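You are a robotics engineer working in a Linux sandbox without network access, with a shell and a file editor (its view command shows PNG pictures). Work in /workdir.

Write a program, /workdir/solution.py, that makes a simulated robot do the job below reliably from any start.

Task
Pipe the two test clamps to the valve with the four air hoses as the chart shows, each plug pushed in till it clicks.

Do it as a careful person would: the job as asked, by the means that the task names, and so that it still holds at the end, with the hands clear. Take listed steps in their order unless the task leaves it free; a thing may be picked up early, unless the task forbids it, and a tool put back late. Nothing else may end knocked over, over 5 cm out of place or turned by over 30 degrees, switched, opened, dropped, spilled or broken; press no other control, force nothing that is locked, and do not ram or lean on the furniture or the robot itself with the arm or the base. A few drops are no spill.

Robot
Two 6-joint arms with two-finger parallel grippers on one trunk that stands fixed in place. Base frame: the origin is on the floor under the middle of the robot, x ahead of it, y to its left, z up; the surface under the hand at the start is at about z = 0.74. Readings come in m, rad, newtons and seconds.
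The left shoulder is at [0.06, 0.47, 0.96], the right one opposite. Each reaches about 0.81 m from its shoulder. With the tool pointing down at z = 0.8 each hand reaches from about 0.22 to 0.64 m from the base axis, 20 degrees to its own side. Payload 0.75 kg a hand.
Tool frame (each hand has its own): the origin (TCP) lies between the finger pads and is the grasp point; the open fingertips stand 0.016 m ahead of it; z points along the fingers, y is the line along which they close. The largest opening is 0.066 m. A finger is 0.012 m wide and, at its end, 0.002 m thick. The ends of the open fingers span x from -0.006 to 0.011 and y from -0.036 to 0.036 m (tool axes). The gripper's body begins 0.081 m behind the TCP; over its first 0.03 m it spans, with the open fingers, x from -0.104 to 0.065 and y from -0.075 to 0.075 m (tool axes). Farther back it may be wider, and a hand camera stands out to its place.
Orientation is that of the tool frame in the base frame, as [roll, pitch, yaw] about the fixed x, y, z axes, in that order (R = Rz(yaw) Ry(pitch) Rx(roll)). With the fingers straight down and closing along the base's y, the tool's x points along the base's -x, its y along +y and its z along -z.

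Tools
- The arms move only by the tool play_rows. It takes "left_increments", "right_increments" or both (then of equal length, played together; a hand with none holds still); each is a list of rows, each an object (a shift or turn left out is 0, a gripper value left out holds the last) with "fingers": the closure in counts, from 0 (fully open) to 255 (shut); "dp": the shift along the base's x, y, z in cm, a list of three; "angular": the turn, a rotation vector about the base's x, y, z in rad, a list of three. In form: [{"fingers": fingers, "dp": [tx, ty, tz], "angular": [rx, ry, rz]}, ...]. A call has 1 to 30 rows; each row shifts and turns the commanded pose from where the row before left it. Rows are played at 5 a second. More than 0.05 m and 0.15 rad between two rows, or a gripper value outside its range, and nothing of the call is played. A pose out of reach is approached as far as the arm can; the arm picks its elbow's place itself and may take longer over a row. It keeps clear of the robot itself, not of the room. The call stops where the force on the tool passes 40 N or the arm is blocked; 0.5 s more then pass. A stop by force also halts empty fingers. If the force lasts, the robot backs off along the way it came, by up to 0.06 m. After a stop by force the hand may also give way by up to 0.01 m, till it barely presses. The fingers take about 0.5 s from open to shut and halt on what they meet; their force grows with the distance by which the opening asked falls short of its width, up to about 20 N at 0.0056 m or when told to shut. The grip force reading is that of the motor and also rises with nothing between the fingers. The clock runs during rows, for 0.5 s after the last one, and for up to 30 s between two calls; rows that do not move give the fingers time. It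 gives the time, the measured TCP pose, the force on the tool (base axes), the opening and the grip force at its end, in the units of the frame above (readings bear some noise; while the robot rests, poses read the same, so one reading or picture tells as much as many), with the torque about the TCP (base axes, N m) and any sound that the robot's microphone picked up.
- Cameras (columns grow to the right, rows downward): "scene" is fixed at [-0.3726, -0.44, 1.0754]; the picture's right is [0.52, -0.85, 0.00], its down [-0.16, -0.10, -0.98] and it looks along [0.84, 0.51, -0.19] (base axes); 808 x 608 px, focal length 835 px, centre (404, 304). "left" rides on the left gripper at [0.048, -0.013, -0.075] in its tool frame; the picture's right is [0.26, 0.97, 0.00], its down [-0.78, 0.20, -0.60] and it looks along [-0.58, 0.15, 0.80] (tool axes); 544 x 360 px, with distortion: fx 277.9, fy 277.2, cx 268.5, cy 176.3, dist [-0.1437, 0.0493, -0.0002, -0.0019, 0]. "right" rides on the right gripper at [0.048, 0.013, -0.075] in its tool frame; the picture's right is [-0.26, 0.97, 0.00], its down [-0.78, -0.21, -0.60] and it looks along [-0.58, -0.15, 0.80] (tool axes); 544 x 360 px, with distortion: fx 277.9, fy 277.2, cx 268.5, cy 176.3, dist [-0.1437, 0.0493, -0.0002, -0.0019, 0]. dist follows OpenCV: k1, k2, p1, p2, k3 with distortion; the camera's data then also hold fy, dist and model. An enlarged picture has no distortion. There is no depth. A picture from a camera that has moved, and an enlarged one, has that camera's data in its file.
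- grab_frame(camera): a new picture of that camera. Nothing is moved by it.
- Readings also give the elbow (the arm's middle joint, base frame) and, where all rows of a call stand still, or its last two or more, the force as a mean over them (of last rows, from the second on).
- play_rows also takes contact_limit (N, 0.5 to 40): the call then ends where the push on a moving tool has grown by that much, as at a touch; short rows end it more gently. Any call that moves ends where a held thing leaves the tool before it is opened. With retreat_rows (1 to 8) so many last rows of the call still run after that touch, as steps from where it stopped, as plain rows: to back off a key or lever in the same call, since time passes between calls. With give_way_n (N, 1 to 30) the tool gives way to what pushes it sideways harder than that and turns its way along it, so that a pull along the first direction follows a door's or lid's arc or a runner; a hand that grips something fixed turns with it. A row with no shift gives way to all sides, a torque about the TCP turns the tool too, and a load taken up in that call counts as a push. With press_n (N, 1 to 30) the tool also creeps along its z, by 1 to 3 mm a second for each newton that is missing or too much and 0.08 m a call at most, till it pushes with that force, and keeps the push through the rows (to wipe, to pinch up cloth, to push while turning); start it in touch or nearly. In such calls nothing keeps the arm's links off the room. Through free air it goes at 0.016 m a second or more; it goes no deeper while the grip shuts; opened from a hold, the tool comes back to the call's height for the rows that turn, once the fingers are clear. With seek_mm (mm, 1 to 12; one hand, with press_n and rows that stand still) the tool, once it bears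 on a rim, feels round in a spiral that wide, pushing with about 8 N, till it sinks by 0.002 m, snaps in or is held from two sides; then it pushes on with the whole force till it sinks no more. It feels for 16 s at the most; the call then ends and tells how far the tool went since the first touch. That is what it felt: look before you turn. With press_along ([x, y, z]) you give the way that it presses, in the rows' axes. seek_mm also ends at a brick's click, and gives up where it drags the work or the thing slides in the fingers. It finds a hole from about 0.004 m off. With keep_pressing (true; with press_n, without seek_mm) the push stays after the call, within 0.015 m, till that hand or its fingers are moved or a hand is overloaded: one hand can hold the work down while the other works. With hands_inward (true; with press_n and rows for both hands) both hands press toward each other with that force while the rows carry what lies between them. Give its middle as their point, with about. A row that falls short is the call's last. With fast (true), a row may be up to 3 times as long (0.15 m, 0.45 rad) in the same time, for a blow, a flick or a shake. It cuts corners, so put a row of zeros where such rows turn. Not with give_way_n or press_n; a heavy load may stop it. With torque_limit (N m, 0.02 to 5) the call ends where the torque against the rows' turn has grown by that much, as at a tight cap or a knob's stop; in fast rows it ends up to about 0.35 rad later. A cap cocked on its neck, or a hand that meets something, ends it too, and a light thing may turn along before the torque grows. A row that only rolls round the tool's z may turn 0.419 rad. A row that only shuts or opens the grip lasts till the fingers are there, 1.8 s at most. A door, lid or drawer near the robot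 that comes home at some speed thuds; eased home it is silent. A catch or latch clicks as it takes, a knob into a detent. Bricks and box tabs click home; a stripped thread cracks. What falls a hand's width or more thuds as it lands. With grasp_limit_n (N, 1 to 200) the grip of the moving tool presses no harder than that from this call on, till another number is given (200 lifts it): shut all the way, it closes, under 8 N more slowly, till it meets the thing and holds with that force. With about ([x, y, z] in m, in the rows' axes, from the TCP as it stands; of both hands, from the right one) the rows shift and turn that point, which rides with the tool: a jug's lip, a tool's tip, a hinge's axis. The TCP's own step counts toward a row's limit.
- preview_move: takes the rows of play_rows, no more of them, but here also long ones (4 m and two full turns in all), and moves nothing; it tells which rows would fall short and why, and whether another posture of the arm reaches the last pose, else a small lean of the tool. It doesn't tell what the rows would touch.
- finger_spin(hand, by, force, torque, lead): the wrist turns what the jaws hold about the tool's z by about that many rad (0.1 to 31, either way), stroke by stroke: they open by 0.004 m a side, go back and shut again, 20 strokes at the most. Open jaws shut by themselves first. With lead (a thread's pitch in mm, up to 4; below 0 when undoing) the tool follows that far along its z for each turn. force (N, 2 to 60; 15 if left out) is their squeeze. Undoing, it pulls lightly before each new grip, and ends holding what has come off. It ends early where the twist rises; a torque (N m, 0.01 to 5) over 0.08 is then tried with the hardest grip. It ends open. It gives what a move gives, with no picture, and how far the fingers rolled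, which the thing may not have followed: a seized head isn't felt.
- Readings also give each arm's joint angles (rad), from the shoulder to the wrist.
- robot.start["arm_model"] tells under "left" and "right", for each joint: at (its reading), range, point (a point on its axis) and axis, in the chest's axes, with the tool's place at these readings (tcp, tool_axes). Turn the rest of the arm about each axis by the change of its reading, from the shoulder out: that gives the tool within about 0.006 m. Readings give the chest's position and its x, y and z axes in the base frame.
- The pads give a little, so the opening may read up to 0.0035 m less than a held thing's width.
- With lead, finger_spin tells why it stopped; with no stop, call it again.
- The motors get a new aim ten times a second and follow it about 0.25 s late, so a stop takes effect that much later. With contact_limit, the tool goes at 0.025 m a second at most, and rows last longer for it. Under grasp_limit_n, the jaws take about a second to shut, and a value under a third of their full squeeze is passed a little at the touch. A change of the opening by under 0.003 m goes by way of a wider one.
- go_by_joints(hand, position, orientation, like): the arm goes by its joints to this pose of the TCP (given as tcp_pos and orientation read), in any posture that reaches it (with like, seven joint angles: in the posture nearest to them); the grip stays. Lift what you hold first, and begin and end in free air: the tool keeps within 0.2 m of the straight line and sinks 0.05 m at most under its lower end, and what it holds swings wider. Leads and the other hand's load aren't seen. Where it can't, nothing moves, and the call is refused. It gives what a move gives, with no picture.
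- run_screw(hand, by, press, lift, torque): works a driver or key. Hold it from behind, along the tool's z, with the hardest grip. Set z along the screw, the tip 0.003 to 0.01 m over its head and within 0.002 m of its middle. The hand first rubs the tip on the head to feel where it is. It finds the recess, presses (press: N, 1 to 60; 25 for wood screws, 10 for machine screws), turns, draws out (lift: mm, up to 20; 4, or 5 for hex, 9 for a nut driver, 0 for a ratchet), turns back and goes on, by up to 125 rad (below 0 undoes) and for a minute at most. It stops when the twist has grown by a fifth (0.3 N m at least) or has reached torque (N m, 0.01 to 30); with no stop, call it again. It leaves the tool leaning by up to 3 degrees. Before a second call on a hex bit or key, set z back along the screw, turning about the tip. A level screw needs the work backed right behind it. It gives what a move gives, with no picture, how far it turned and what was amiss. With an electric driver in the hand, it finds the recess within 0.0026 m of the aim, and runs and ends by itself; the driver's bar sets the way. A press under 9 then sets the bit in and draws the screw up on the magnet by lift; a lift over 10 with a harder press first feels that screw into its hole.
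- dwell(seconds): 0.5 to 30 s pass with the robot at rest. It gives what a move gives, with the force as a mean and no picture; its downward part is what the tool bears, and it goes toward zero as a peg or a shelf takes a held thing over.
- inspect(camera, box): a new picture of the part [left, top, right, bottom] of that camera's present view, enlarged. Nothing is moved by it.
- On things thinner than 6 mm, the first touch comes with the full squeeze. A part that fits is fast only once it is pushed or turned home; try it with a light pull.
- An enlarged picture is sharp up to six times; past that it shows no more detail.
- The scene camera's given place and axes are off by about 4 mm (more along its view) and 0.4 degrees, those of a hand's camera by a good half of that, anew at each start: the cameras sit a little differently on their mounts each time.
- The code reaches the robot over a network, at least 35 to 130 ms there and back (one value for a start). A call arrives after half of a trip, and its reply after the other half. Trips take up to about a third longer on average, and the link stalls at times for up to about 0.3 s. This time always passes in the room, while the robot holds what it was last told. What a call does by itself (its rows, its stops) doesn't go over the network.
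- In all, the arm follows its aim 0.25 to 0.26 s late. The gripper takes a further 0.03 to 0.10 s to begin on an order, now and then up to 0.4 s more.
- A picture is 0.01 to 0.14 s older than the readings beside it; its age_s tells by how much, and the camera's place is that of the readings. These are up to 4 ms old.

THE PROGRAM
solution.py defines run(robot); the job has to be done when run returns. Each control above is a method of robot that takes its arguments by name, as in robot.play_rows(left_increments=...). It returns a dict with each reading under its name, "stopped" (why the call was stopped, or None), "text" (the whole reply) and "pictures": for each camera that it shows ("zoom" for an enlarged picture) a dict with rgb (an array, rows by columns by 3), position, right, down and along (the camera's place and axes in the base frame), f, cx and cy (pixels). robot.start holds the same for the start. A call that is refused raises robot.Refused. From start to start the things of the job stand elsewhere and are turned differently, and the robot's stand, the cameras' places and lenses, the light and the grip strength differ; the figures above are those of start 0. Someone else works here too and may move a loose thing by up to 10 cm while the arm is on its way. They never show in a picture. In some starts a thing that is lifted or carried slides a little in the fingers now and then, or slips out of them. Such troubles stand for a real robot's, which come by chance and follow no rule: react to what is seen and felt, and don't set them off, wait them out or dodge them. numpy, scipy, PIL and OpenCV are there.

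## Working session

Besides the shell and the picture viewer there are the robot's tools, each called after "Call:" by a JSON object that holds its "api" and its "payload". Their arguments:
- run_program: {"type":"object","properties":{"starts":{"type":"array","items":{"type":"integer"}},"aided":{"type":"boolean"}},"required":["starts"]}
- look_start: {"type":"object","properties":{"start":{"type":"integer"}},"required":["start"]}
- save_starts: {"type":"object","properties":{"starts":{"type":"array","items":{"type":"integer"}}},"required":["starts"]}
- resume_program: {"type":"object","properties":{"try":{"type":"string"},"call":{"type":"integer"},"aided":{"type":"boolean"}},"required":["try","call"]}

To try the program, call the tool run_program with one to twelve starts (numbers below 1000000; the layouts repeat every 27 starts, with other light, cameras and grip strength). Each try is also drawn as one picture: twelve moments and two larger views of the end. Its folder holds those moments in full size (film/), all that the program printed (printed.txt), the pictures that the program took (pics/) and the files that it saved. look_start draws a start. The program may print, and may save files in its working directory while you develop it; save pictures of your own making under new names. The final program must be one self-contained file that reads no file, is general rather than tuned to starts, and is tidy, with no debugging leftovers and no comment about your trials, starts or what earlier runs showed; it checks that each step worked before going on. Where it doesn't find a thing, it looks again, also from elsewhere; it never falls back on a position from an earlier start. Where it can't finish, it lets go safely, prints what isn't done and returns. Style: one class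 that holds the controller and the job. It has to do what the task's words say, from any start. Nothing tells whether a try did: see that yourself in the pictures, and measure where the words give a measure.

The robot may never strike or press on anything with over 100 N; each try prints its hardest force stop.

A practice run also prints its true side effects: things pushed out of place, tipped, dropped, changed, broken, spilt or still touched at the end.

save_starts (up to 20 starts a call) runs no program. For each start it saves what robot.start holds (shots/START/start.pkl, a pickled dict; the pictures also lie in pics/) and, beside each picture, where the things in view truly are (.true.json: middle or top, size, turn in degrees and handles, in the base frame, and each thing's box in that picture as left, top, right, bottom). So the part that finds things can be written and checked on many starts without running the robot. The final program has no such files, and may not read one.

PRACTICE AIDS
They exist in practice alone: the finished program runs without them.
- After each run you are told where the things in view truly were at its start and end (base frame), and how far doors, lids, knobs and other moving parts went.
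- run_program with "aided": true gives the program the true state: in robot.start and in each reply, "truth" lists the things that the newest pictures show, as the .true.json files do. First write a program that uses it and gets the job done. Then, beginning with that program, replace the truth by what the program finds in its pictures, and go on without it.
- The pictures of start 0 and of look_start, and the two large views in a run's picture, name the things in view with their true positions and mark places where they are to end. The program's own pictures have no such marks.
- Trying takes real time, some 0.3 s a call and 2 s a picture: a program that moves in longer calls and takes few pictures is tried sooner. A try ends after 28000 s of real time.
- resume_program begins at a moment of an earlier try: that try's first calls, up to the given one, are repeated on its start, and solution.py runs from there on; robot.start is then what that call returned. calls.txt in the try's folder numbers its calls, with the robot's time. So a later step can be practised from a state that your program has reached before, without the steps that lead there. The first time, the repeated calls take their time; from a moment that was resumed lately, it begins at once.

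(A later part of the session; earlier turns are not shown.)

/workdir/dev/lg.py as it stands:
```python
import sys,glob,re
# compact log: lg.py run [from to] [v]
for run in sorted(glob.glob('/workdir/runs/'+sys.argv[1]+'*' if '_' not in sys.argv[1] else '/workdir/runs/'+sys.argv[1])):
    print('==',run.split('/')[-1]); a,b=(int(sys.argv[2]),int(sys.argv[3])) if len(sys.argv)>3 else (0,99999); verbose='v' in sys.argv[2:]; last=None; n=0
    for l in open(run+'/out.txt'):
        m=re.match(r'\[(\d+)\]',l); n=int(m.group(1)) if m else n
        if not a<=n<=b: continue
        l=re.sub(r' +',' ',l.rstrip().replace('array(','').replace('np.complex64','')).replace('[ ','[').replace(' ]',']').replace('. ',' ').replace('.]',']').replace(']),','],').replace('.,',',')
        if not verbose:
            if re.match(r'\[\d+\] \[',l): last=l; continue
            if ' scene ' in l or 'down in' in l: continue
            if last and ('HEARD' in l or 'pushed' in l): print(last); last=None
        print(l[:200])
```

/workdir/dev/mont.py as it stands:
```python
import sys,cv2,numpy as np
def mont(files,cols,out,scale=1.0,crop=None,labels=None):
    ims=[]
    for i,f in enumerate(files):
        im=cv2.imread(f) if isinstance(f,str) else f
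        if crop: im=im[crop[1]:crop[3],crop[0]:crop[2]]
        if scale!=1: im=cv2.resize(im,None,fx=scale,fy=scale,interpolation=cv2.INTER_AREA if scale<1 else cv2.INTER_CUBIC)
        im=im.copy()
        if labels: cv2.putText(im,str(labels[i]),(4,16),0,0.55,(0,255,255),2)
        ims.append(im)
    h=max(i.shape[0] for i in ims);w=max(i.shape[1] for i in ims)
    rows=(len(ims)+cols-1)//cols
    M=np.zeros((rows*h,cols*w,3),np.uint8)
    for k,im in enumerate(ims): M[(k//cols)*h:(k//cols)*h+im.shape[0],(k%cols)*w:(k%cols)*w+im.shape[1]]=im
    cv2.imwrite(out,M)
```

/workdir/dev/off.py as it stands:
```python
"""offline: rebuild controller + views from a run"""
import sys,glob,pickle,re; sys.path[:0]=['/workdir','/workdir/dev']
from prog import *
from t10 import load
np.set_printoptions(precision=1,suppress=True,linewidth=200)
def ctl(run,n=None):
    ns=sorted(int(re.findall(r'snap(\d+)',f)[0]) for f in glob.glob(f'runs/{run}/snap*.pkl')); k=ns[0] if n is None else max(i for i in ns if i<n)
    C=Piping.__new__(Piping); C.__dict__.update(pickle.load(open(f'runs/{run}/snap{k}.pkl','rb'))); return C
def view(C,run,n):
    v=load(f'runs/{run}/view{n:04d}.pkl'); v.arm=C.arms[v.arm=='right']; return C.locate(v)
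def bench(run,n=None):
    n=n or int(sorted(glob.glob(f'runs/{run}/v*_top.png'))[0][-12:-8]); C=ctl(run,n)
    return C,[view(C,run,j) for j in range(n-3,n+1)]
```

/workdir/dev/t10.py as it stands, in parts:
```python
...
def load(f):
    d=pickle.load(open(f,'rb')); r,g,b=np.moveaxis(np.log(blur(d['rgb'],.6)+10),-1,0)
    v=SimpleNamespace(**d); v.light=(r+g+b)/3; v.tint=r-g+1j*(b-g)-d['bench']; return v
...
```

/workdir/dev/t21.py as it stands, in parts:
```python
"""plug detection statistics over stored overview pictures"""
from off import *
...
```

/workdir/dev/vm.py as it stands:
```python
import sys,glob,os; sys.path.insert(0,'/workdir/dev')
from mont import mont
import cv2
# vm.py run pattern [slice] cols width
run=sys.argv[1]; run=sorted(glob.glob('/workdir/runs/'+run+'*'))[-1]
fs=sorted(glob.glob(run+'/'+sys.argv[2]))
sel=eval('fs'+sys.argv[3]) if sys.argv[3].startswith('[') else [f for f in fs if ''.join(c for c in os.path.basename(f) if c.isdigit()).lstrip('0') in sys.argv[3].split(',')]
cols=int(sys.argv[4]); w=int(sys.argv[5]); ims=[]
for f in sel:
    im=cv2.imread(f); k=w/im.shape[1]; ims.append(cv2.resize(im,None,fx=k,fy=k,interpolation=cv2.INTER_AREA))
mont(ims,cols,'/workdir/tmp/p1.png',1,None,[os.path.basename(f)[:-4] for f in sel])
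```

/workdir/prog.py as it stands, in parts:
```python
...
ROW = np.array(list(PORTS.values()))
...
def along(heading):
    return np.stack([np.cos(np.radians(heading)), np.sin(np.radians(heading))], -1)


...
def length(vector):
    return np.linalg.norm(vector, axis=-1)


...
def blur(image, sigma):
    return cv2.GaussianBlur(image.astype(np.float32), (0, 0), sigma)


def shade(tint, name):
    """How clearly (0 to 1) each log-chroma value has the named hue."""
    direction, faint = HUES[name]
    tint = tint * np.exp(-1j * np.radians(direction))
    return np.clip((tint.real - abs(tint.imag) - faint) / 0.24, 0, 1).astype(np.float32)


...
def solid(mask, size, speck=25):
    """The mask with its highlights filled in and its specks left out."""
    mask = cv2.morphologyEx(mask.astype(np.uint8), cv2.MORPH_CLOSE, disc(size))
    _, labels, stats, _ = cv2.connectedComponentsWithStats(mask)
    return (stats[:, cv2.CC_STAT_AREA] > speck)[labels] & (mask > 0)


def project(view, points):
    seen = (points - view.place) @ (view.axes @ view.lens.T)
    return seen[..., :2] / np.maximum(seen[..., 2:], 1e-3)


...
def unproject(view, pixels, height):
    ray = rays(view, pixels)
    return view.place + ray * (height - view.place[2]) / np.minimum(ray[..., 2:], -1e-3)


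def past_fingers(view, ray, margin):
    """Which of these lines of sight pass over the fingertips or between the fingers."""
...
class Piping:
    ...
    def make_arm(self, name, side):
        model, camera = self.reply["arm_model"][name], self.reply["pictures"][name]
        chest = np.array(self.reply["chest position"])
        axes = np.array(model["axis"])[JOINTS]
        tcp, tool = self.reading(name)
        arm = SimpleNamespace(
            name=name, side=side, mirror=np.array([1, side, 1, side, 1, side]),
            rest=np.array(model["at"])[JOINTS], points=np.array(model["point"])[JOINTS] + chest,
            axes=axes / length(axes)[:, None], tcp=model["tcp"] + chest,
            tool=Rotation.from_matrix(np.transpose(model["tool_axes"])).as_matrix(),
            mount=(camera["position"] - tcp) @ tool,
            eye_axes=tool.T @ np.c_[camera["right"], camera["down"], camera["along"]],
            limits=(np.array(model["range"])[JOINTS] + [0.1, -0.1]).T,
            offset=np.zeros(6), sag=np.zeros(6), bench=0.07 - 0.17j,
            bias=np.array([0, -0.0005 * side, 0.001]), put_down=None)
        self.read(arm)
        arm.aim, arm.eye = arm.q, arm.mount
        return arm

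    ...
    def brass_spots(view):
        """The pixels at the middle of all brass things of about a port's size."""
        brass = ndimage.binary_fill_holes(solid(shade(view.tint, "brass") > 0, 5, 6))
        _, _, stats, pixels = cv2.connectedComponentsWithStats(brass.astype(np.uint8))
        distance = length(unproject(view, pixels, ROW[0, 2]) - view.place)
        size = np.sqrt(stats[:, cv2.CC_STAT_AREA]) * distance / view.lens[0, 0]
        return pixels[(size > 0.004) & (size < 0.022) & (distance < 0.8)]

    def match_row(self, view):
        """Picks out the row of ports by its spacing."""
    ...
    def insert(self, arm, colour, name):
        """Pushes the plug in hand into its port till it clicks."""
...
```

View /workdir/tmp/p1.png

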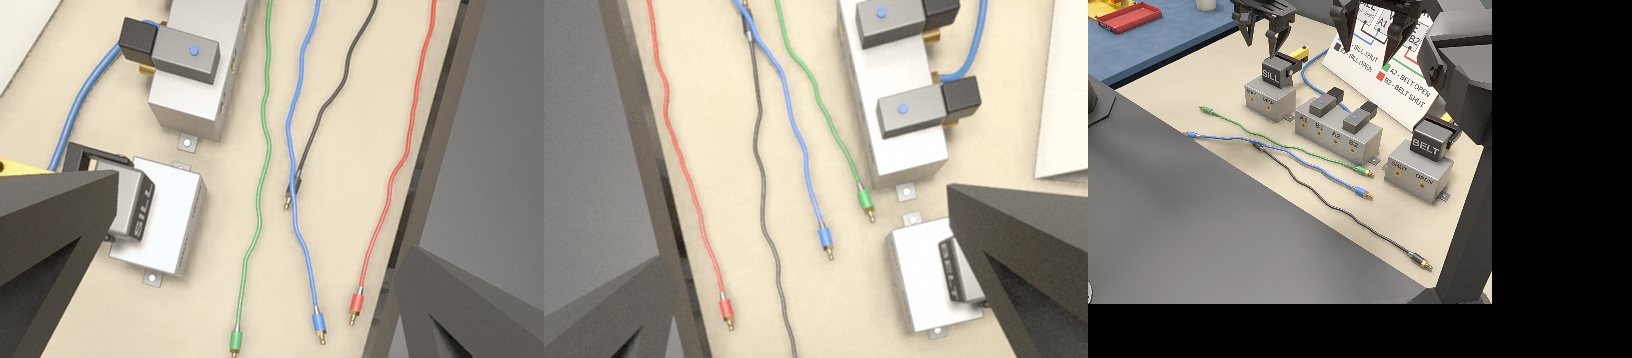

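```bash
cd /workdir && cat > dev/t22.py <<'EOF'
from off import *
import json
xs=np.arange(.10,.26,.001); zs=np.arange(.70,.88,.001); ys=np.arange(-.3,.4,.01)
G=np.stack(np.meshgrid(xs,zs,ys,indexing='ij'),-1)[...,[0,2,1]]
def score(light,px,ok):
    g=np.hypot(*np.gradient(blur(light,1.2))); v=ndimage.map_coordinates(g,[px[...,1],px[...,0]],order=1,cval=np.nan); v[~ok]=np.nan
    import warnings; warnings.simplefilter('ignore')
    return np.nan_to_num(np.where(np.isfinite(v).sum(-1)>8,np.nanmedian(v,-1),0))
ims=[]
for run in sys.argv[1:]:
    C=ctl(run); S=[]
    for n in (6,35,23,37):
        v=view(C,run,n); P=(G-C.origin)@C.frame; S.append(score(v.light,project(v,P),past_fingers(v,P-v.place,.003)))
    st=run.split('start')[1]; d=pickle.load(open(f'shots/{st}/start.pkl','rb'))['pictures']['scene']
    s=(G-d['position'])@np.c_[d['right'],d['down'],d['along']]; px=s[...,:2]/s[...,2:]*d['f']+[d['cx'],d['cy']]
    sc=score(np.log(d['rgb'].mean(-1)+10),px,np.ones(px.shape[:-1],bool))
    im=np.stack([sc,S[1],S[3]],-1); im=np.uint8(np.clip(im/im.max((0,1))*1.5,0,1)**.7*255).transpose(1,0,2)[::-1]
    im=cv2.resize(im,None,fx=3,fy=3,interpolation=1)
    for x in (.14,.16,.18,.2,.22): cv2.putText(im,str(x),(int((x-.1)*3000)-15,535),0,.4,(255,255,255)); cv2.line(im,(int((x-.1)*3000),0),(int((x-.1)*3000),520),(70,70,70))
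    for z in (.74,.76,.78,.8,.82,.84): cv2.putText(im,str(z),(0,540-int((z-.7)*3000)),0,.4,(255,255,255)); cv2.line(im,(30,540-int((z-.7)*3000)),(480,540-int((z-.7)*3000)),(70,70,70))
    ims.append(im)
cv2.imwrite('tmp/p1.png',np.hstack(ims))
EOF
python3 dev/t22.py 051_start22 051_start23 051_start17
```

```text
(no output)
```

View /workdir/tmp/p1.png

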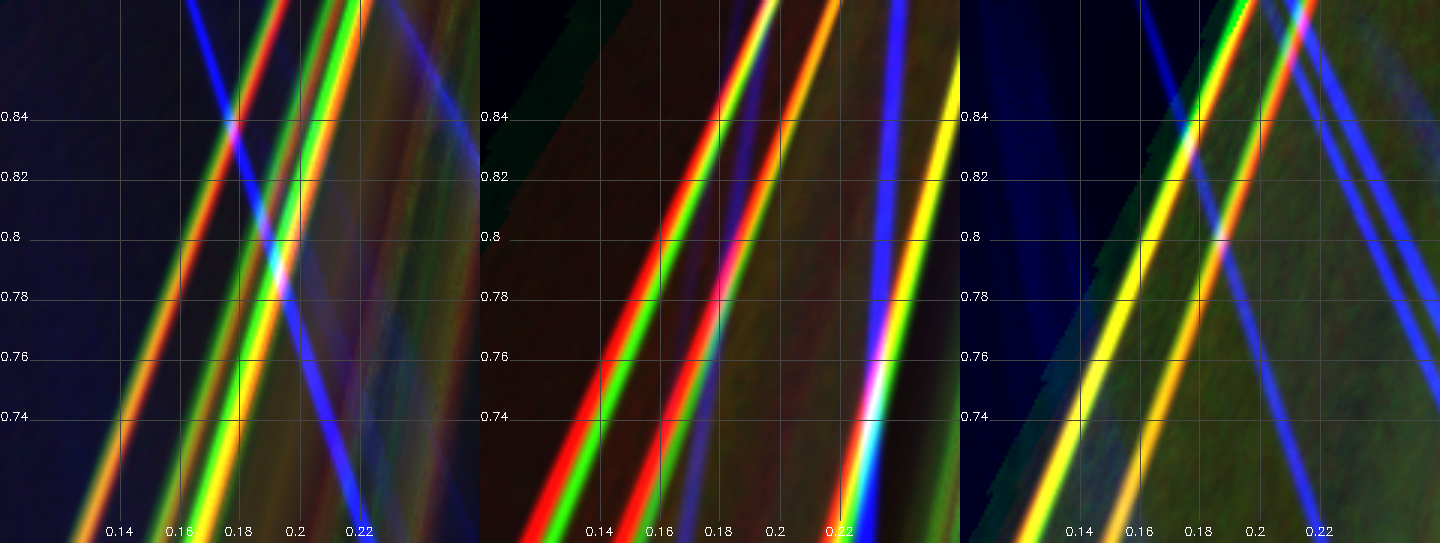

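```bash
cd /workdir && python3 dev/lg.py 051_start24 0 40 | cut -c1-200; python3 dev/lg.py 051_start24 548 640 | cut -c1-420 | grep "shot\|take\|HANGS\|held\|OFF"; python3 - <<'EOF'
import sys,glob; sys.path[:0]=['/workdir/dev']
import cv2
from mont import mont
r='runs/051_start24/'
fs=[f for f in sorted(glob.glob(r+'v0[56]*_scene.jpg')+glob.glob(r+'v0[56]*_look.jpg')) if int(f[-14:].strip('/v_scenelokjpg.4').lstrip('0') or 0) or 1]
fs=[f for f in fs if int(f.split('/v')[-1][:4])>548][:4]
ims=[cv2.resize(cv2.imread(f),(640,440)) for f in fs]
ims+=[cv2.resize(cv2.imread(r+f'v{n:04d}_top.png'),(640,196)) for n in (548,640)]
mont(ims,2,'tmp/p1.png',1)
EOF
```

```text
== 051_start24
[3] tips share 0.37
[24] tips share 0.37
[37] RECOVER RuntimeError('the right camera does not find the ports')
[40] tips share 0.37
[548] take left 0.0075 [-67.8 241.3 17 -36 25 0] cost 0.0
[564] taken err [0.9 0.3 4.7 -0 0.5 0.2] gap 13.6 grip 33.3
[570] shot laid [('blue', -75, 64, 50, 165), ('blue', -300, -127, -218, 134), ('black', -9, 16, 41, 0), ('black', -6, 186, 40, -1), ('green', -14, -264, 41, 0), ('green', -10, -35, 41, 2), ('red', -13
[572] HANGS
[579] shot laid [('blue', -74, 65, 50, 164), ('blue', -314, 86, -242, 103), ('black', -9, 16, 41, 0), ('black', -6, 186, 40, -1), ('green', -14, -264, 41, 0), ('green', -10, -35, 41, 2), ('red', -13, 
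[581] HANGS
[588] shot laid [('blue', -78, 65, 48, 162), ('blue', -247, 334, 9, 83), ('black', -9, 16, 41, 0), ('black', -6, 186, 40, -1), ('green', -14, -264, 41, 0), ('green', -10, -35, 41, 2), ('red', -13, -20
[590] HANGS
[597] shot laid [('blue', -75, 63, 47, 163), ('blue', -241, 340, 9, 84), ('black', -9, 16, 41, 0), ('black', -6, 186, 40, -1), ('green', -14, -264, 41, 0), ('green', -10, -35, 41, 2), ('red', -13, -20
[599] HANGS
[604] held [8.7 0.5 10.5 30 -0.9] port [0.2 76.2 40.9] pose [-60.9 74.1 51.4 0.2 25 0.3] gap 13.6 share 0.64
[608] held [8.7 0.4 10.3 29.3 -1] port [1 76.4 40.6] pose [-45.5 75.8 55.4 -0.3 30.1 -0.1] gap 13.6 share 0.66
[640] take left 0.0033 [-206.6 -15.4 16 353.2 0 0] cost 1.0
```

View /workdir/tmp/p1.png

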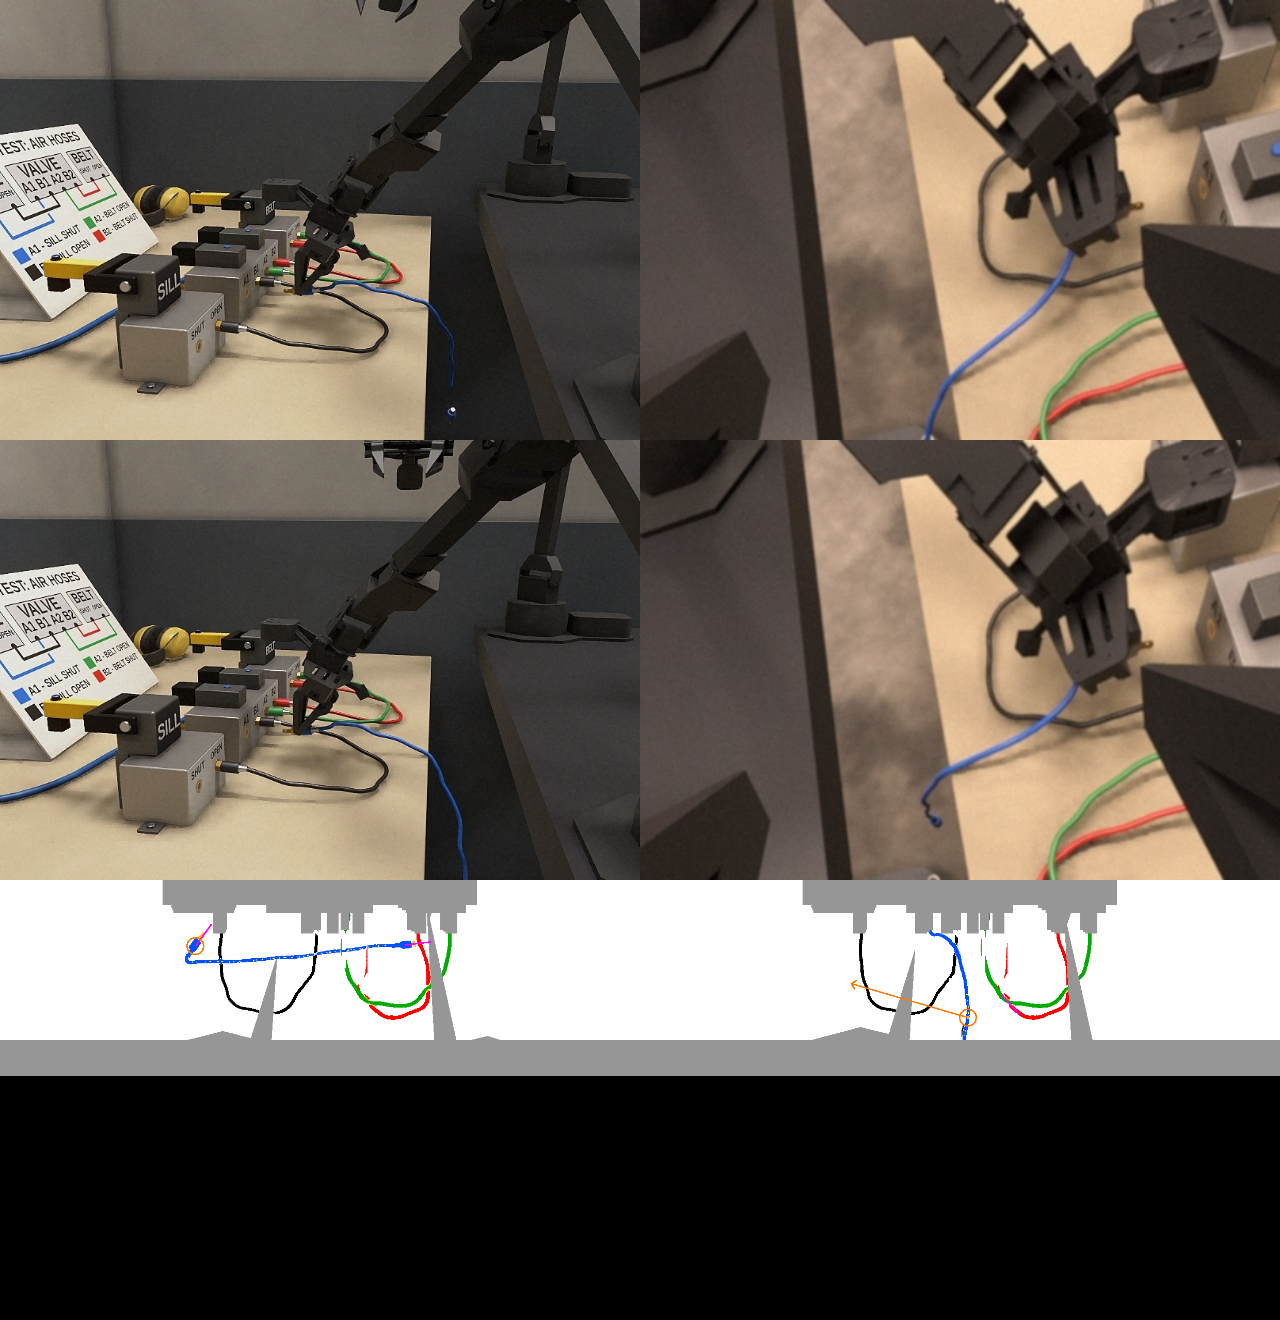

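```bash
cd /workdir && python3 dev/vm.py 051_start24 'v*top.png' '[0:10]' 2 700; python3 dev/lg.py 051_start24 190 218 | cut -c1-250 | grep "end\|plan\|taken\|let go\|close";  python3 dev/lg.py 051_start24 407 433 | cut -c1-250 | grep "end\|plan\|taken\|let go\|close\|scene blue"
```

```text
[190] end [-49 197 7.5]
[190] tow plan left r 0.0033 [-46.9 156.1 17.2 93.9 0 -10] open 16 cost 1.44 -> [-80 230 21.2 90 0 0] 1.1
[194] close [-47.6 153.1 17.2 93.6 0 -10] open 16 cost 1.44
[207] taken err [0.9 0.6 1.4 -0 0 -0.4] gap 4.6 grip 32.7
[209] let go left [-73 233.9 33.1 90.3 -0.3 -1.7] gap 4.6
[407] end [-162.2 153.7 3.3]
[407] tow plan left r 0.0033 [-151.3 97.9 16 101 0 0] open 16 cost 1.0 -> [-100 230 20 90 0 0] 3.0
[411] close [-150.3 92 16 99.9 0 0] open 16 cost 1.0
[422] taken err [-1.8 1.1 2.6 -0.2 -0.1 -0.3] gap 4.2 grip 32.8
[424] let go left [-101.1 230.7 21.7 90 -0.3 -0.5] gap 4.2
```

View /workdir/tmp/p1.png

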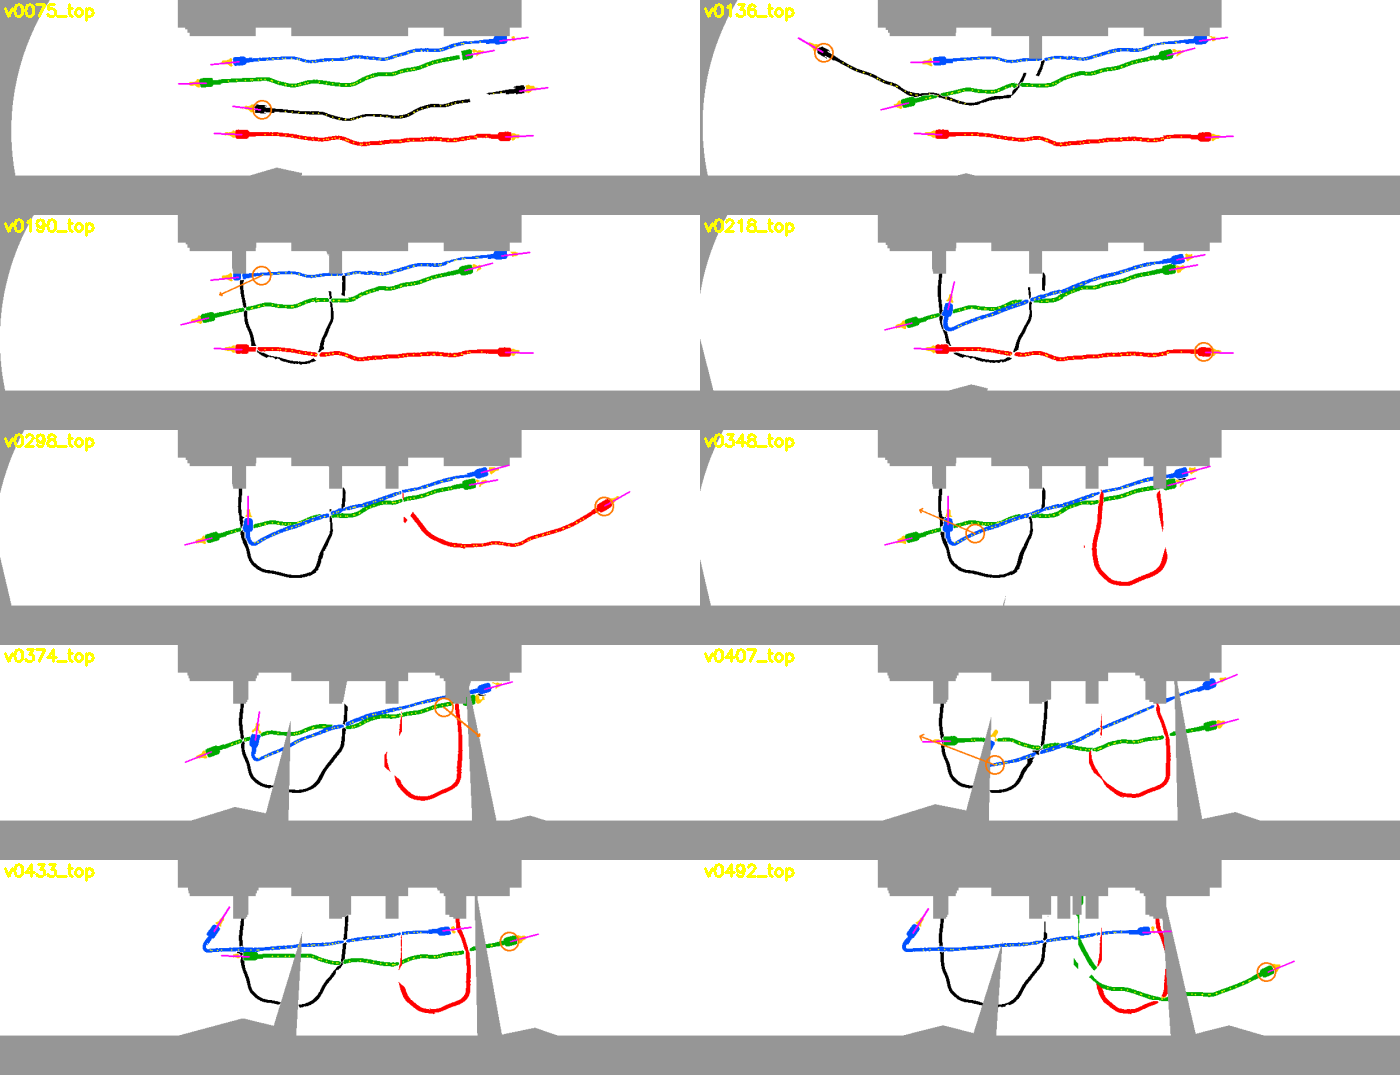

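```bash
cd /workdir && cat > dev/t23.py <<'EOF'
from off import *
from mont import mont
run=sys.argv[1]; C=ctl(run); ims=[]
for f in sorted(glob.glob(f'runs/{run}/view*.pkl')):
    n=int(f[-8:-4])
    if int(sys.argv[2])<=n<=int(sys.argv[3]):
        v=load(f); v.arm=C.arms[v.arm=='right']; im=np.ascontiguousarray(v.rgb[...,::-1])
        for p in C.brass_spots(v): cv2.circle(im,tuple(np.int32(p)),7,(255,0,255),1)
        cv2.putText(im,f'{n} {bool(C.match_row(v))}',(5,20),0,.6,(0,255,255),2); ims.append(im)
mont(ims,3,'tmp/p1.png',.85)
EOF
python3 dev/t23.py 051_start24 27 37; python3 dev/lg.py 051_start24 71 71 | cut -c1-250;  python3 dev/lg.py 051_start24 240 300 v | cut -c1-150 | grep -v scene | head -24
```

```text
== 051_start24
[71] eyes [[-2.3, -1.1, 4.2], [2.7, 0.1, 0.1])]
[71] rig [530.4 69 738.9] 0.9 edge -0.251 [[1.4, 0.1, 0.3, -6.3, 1.2, 0.5], [0.1, 0.2, -0.1, 1.9, -0.9, 0.1])] [(0.09-0.2j), (0.17-0.23j)]
[71] ROUND t 114 fitted 0
== 051_start24
[242] shot laid [('blue', -102, 176, 12, 118), ('blue', -16, -245, 9, -75), ('black', -9, 16, 41, 0), ('black', -6, 186, 40, -1), ('green', -128, 244,
[244] tail fine
[249] held [0.7 0.2 11.2 24.2 0.9] port [0.3 -75.9 38.5] pose [-61 -76.3 52.1 -0.1 25 8.2] gap 13.4 share 0.55
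[252] held [0.6 0.1 11.4 22.8 1.1] port [-0.6 -75.4 39.1] pose [-52.2 -78.3 49.7 0 24.1 8] gap 13.4 share 0.52
[257] push from [-4 -0.8 -1 -0.1 -0.1 0.1] mouth [-36.5 -77.3 50.6 0 22.8 9] F [-6.7 -8.2 1]
[258] [-2.6 0 0.1 -0.2 -0 0] F [-7.4 -9.1 0.9] gap 13.4 tip [-0.5 0 -1 0]
[259] [-0.7 0.5 -0.2 0 0.1 -0] F [-7.8 -8 1.6] gap 13.4 tip [1.5 1 -1 0]
[260] [-0.2 0.8 0.1 -0.1 -0.1 -0.1] F [-10.2 -10.1 3.6] gap 13.4 tip [1.5 1 -1 0]
[261] [-0.1 1 0.1 -0.1 -0.2 -0.1] F [-15.1 -10.7 3.1] gap 13.4 tip [2.5 1 -1 0]
[262] [0.2 1 0.2 -0.2 -0.2 -0] F [-16.1 -9.9 4.6] gap 13.4 tip [2.5 0.5 -1 -1]
[263] [0.4 1 0.2 -0.2 -0.2 -0] F [-20.7 -10.4 6.1] gap 13.4 tip [2.5 0.5 -1 -1]
[264] [0.3 0.8 0.8 -0.5 -0.3 -0] F [-5.3 -5.8 1] gap 13.4 tip [2.5 0.5 -1 -1]
[264] pushed False 0.4 bias [0 0.5 1]
[268] held [0.6 0.1 11.4 23 1.2] port [0.3 -75.7 38.9] pose [-58.7 -77.1 54.8 0.2 23.3 9.4] gap 13.4 share 0.57
[270] held [0.8 0.2 10.8 25.2 0.7] port [1 -75.7 38.1] pose [-53.4 -77.2 55.3 0.1 23.4 9.5] gap 13.4 share 0.54
[275] push from [-4.3 0.4 0.4 -0.1 -0.1 0.2] mouth [-34.9 -77 50.6 0 25.2 7] F [-6.4 -8.9 2.6]
[276] [-4.1 0.2 -0.1 0.1 -0.2 0.2] F [-7.2 -7.4 1.7] gap 13.4 tip [0.5 0 -1 0]
[277] [-0.8 0.2 0.7 0 -0.1 0.1] F [-4.8 -2.4 -0.2] gap 13.4 tip [3.5 0 0 0]
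[278] [0.7 0.4 0.5 -0.4 0.1 0.1] F [-11.8 -10.5 1.8] gap 13.4 tip [5.5 0 0 0]
[279] [2.2 0.2 0.5 -0.1 0.1 -0.1] F [-10.2 -7.4 1.2] gap 13.4 tip [6.5 0 0 0]
[280] [3.6 0 0.7 -0.1 0.1 0] F [-11.1 -9.5 1.6] gap 13.4 tip [7.5 0 0 0]
[281] [4.2 0.3 0.8 -0.3 -0.1 -0.2] F [-12.9 -10.8 3.4] gap 13.4 tip [8.5 0 0 0]
[282] [4.6 -0 0.7 0.2 -0.1 -0.4] F [-12.9 -6.7 3.1] gap 13.4 tip [8.5 0 0 0]
```

View /workdir/tmp/p1.png

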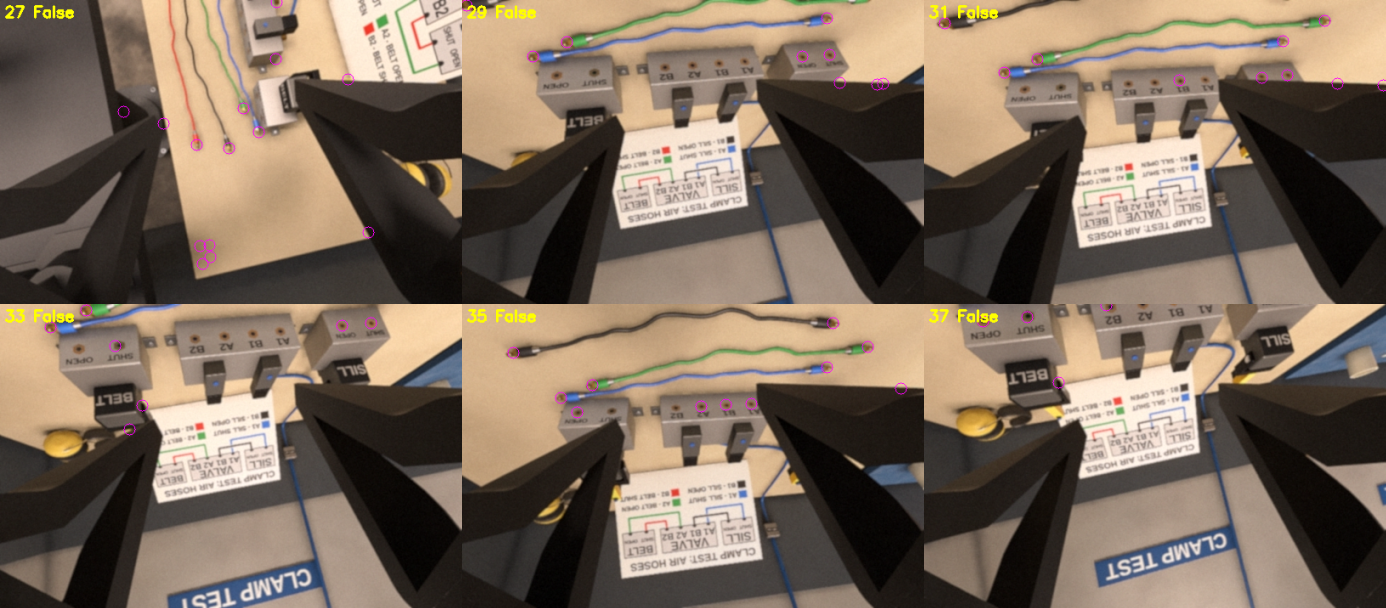

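```bash
cd /workdir && cat > dev/t24.py <<'EOF'
from off import *
from mont import mont
# tint of each port's ring against bench (0) and against its surroundings
rows=[]
for run in sorted(glob.glob('runs/05*')+glob.glob('runs/048*')+glob.glob('runs/03[05]*')):
    run=run[5:]; C=ctl(run); o=[]
    for f in sorted(glob.glob(f'runs/{run}/view00[0-3]*.pkl')):
        n=int(f[-8:-4]); v=view(C,run,n)
        if v.lens[0,0]>300 or v.tcp[2]>.4: continue
        y=(v.tint*np.exp(1j*np.radians(72)))
        ring=np.insert(along(np.arange(0,360,30)),0,0,axis=1); r=[]
        for p in ROW:
            px=project(v,p)
            if not(15<px[0]<530 and 15<px[1]<345) or not past_fingers(v,p-v.place,.006): continue
            g=lambda k:(lambda q:ndimage.map_coordinates(y.real,q,order=1)+1j*ndimage.map_coordinates(y.imag,q,order=1))(project(v,p+k*ring).T[::-1])
            a=max((np.median(g(k).real)+1j*np.median(g(k).imag) for k in (.005,.006,.007,.008)),key=lambda z:z.real); b=g(.015); r.append((a,np.median(b.real)+1j*np.median(b.imag)))
        if r and v.tcp[2]>.24 and len(r)>4: o.append(np.round(np.median(np.array(r).real,0),2).tolist()+np.round(np.median(np.array(r).imag,0),2).tolist())
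    print(run,o[0],o[-1])
EOF
python3 dev/t24.py
```

```text
030_start3 [0.27, -0.08, 0.03, -0.02] [0.27, -0.08, 0.03, -0.02]
030_start4 [0.23, -0.11, 0.07, -0.01] [0.22, -0.12, 0.07, -0.0]
030_start8 [0.3, -0.07, 0.06, 0.0] [0.31, -0.08, 0.05, 0.0]
035_start1 [0.24, -0.09, 0.08, -0.0] [0.25, -0.09, 0.08, -0.0]
035_start2 [0.25, -0.11, 0.06, -0.0] [0.25, -0.11, 0.06, -0.0]
035_start5 [0.29, -0.08, 0.05, -0.01] [0.24, -0.1, 0.06, -0.01]
035_start6 [0.22, -0.11, 0.08, 0.0] [0.22, -0.11, 0.08, 0.0]
035_start7 [0.16, -0.12, 0.06, -0.01] [0.17, -0.13, 0.07, -0.0]
035_start9 [0.22, -0.09, 0.07, 0.01] [0.2, -0.1, 0.07, 0.0]
048_start1 [0.23, -0.1, 0.07, 0.0] [0.23, -0.11, 0.08, 0.0]
048_start11 [0.19, -0.11, 0.08, -0.0] [0.21, -0.12, 0.07, -0.0]
048_start12 [0.28, -0.08, 0.03, -0.02] [0.19, -0.1, 0.01, -0.02]
048_start15 [0.32, -0.1, 0.05, -0.0] [0.23, -0.11, 0.07, -0.01]
048_start17 [0.16, -0.13, 0.08, 0.0] [0.18, -0.13, 0.07, -0.0]Traceback (most recent call last):
  File "/workdir/dev/t24.py", line 6, in <module>
    run=run[5:]; C=ctl(run); o=[]
                   ~~~^^^^^
  File "/workdir/dev/off.py", line 7, in ctl
    ns=sorted(int(re.findall(r'snap(\d+)',f)[0]) for f in glob.glob(f'runs/{run}/snap*.pkl')); k=ns[0] if n is None else max(i for i in ns if i<n)
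                                                                                                 ~~^^^
IndexError: list index out of range
```

```bash
cd /workdir && sed -i "s#for run in sorted(glob.glob('runs/05\*')+.*#for run in sorted(glob.glob('runs/05*')):#" dev/t24.py && python3 dev/t24.py
```

```text
050_start13 [0.24, -0.11, 0.06, -0.0] [0.24, -0.1, 0.06, -0.0]
050_start14 [0.28, -0.1, 0.06, 0.0] [0.25, -0.1, 0.09, 0.0]
050_start15 [0.34, -0.09, 0.05, -0.01] [0.25, -0.09, 0.08, -0.0]
050_start17 [0.2, -0.12, 0.08, -0.0] [0.2, -0.12, 0.08, -0.0]
050_start18 [0.2, -0.11, 0.08, -0.01] [0.22, -0.12, 0.08, -0.01]
050_start5 [0.29, -0.09, 0.05, -0.01] [0.26, -0.1, 0.06, -0.01]
051_start17 [0.2, -0.12, 0.08, -0.0] [0.2, -0.12, 0.08, -0.0]
051_start19 [0.23, -0.13, 0.06, -0.01] [0.23, -0.13, 0.06, -0.01]
051_start22 [0.25, -0.1, 0.07, -0.0] [0.23, -0.11, 0.07, -0.0]
051_start23 [0.24, -0.1, 0.07, -0.0] [0.22, -0.11, 0.08, -0.01]
051_start24 [0.13, -0.13, 0.07, -0.01] [0.1, -0.13, 0.08, -0.01]
051_start25 [0.3, -0.07, 0.04, -0.01] [0.27, -0.08, 0.06, -0.01]
```

```bash
cd /workdir && cat > dev/t25.py <<'EOF'
from off import *
def spots(view,mask):
    brass = ndimage.binary_fill_holes(solid(mask, 5, 6))
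    _, _, stats, pixels = cv2.connectedComponentsWithStats(brass.astype(np.uint8))
    distance = length(unproject(view, pixels, ROW[0, 2]) - view.place)
    size = np.sqrt(stats[:, cv2.CC_STAT_AREA]) * distance / view.lens[0, 0]
    return pixels[(size > 0.004) & (size < 0.022) & (distance < 0.8)]
def med(a,k): return (cv2.medianBlur(np.uint8(np.clip(a*200+128,0,255)),k)-128.)/200
M={'old':lambda v:shade(v.tint,'brass')>0,
 'med31':lambda v:shade(v.tint-med(v.tint.real,31)-1j*med(v.tint.imag,31),'brass')>.2,
 'med41':lambda v:shade(v.tint-med(v.tint.real,41)-1j*med(v.tint.imag,41),'brass')>.2,
 'med41b':lambda v:shade(v.tint-med(v.tint.real,41)-1j*med(v.tint.imag,41),'brass')>.05,
 'med41c':lambda v:shade(v.tint-med(v.tint.real,41)-1j*med(v.tint.imag,41),'brass')>.35}
R={k:[] for k in M}
for run in sorted(glob.glob('runs/05*')+glob.glob('runs/03[05]*')):
    run=run[5:]; C=ctl(run)
    for f in sorted(glob.glob(f'runs/{run}/view00[0-3]*.pkl')):
        n=int(f[-8:-4]); v=view(C,run,n)
        if v.lens[0,0]>300 or v.tcp[2]>.4: continue
        px=project(v,ROW); ok=(abs(px/[544,360]-.5)<.46).all(1)&past_fingers(v,ROW-v.place,.004)
        for k,m in M.items():
            s=spots(v,m(v)); d=length(px[ok,None]-s).min(1) if len(s) else np.full(ok.sum(),99.)
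            R[k].append((v.tcp[2]>.24,ok.sum(),(d<6).sum(),len(s),(d[d<6]**2).sum(),run=='051_start24'))
for k,r in R.items():
    r=np.array(r,float)
    for name,sel in (('row',r[:,0]>0),('near',r[:,0]==0),('24',r[:,5]>0)):
        t=r[sel].sum(0); print(k,name,int(t[1]),int(t[2]),'extra',int(t[3]-t[2]),'rms %.2f'%np.sqrt(t[4]/t[2]),end=' | ')
    print()
EOF
python3 dev/t25.py
```

```text
old row 316 289 extra 334 rms 0.74 | old near 438 390 extra 2129 rms 0.89 | old 24 55 30 extra 126 rms 1.51 | 
med31 row 316 313 extra 506 rms 0.57 | med31 near 438 403 extra 2056 rms 0.74 | med31 24 55 53 extra 156 rms 0.97 | 
med41 row 316 313 extra 469 rms 0.60 | med41 near 438 403 extra 2148 rms 0.73 | med41 24 55 53 extra 139 rms 1.07 | 
med41b row 316 306 extra 594 rms 0.62 | med41b near 438 404 extra 3249 rms 0.75 | med41b 24 55 51 extra 211 rms 0.79 | 
med41c row 316 308 extra 288 rms 0.78 | med41c near 438 397 extra 1228 rms 0.82 | med41c 24 55 45 extra 108 rms 1.22 | 
```

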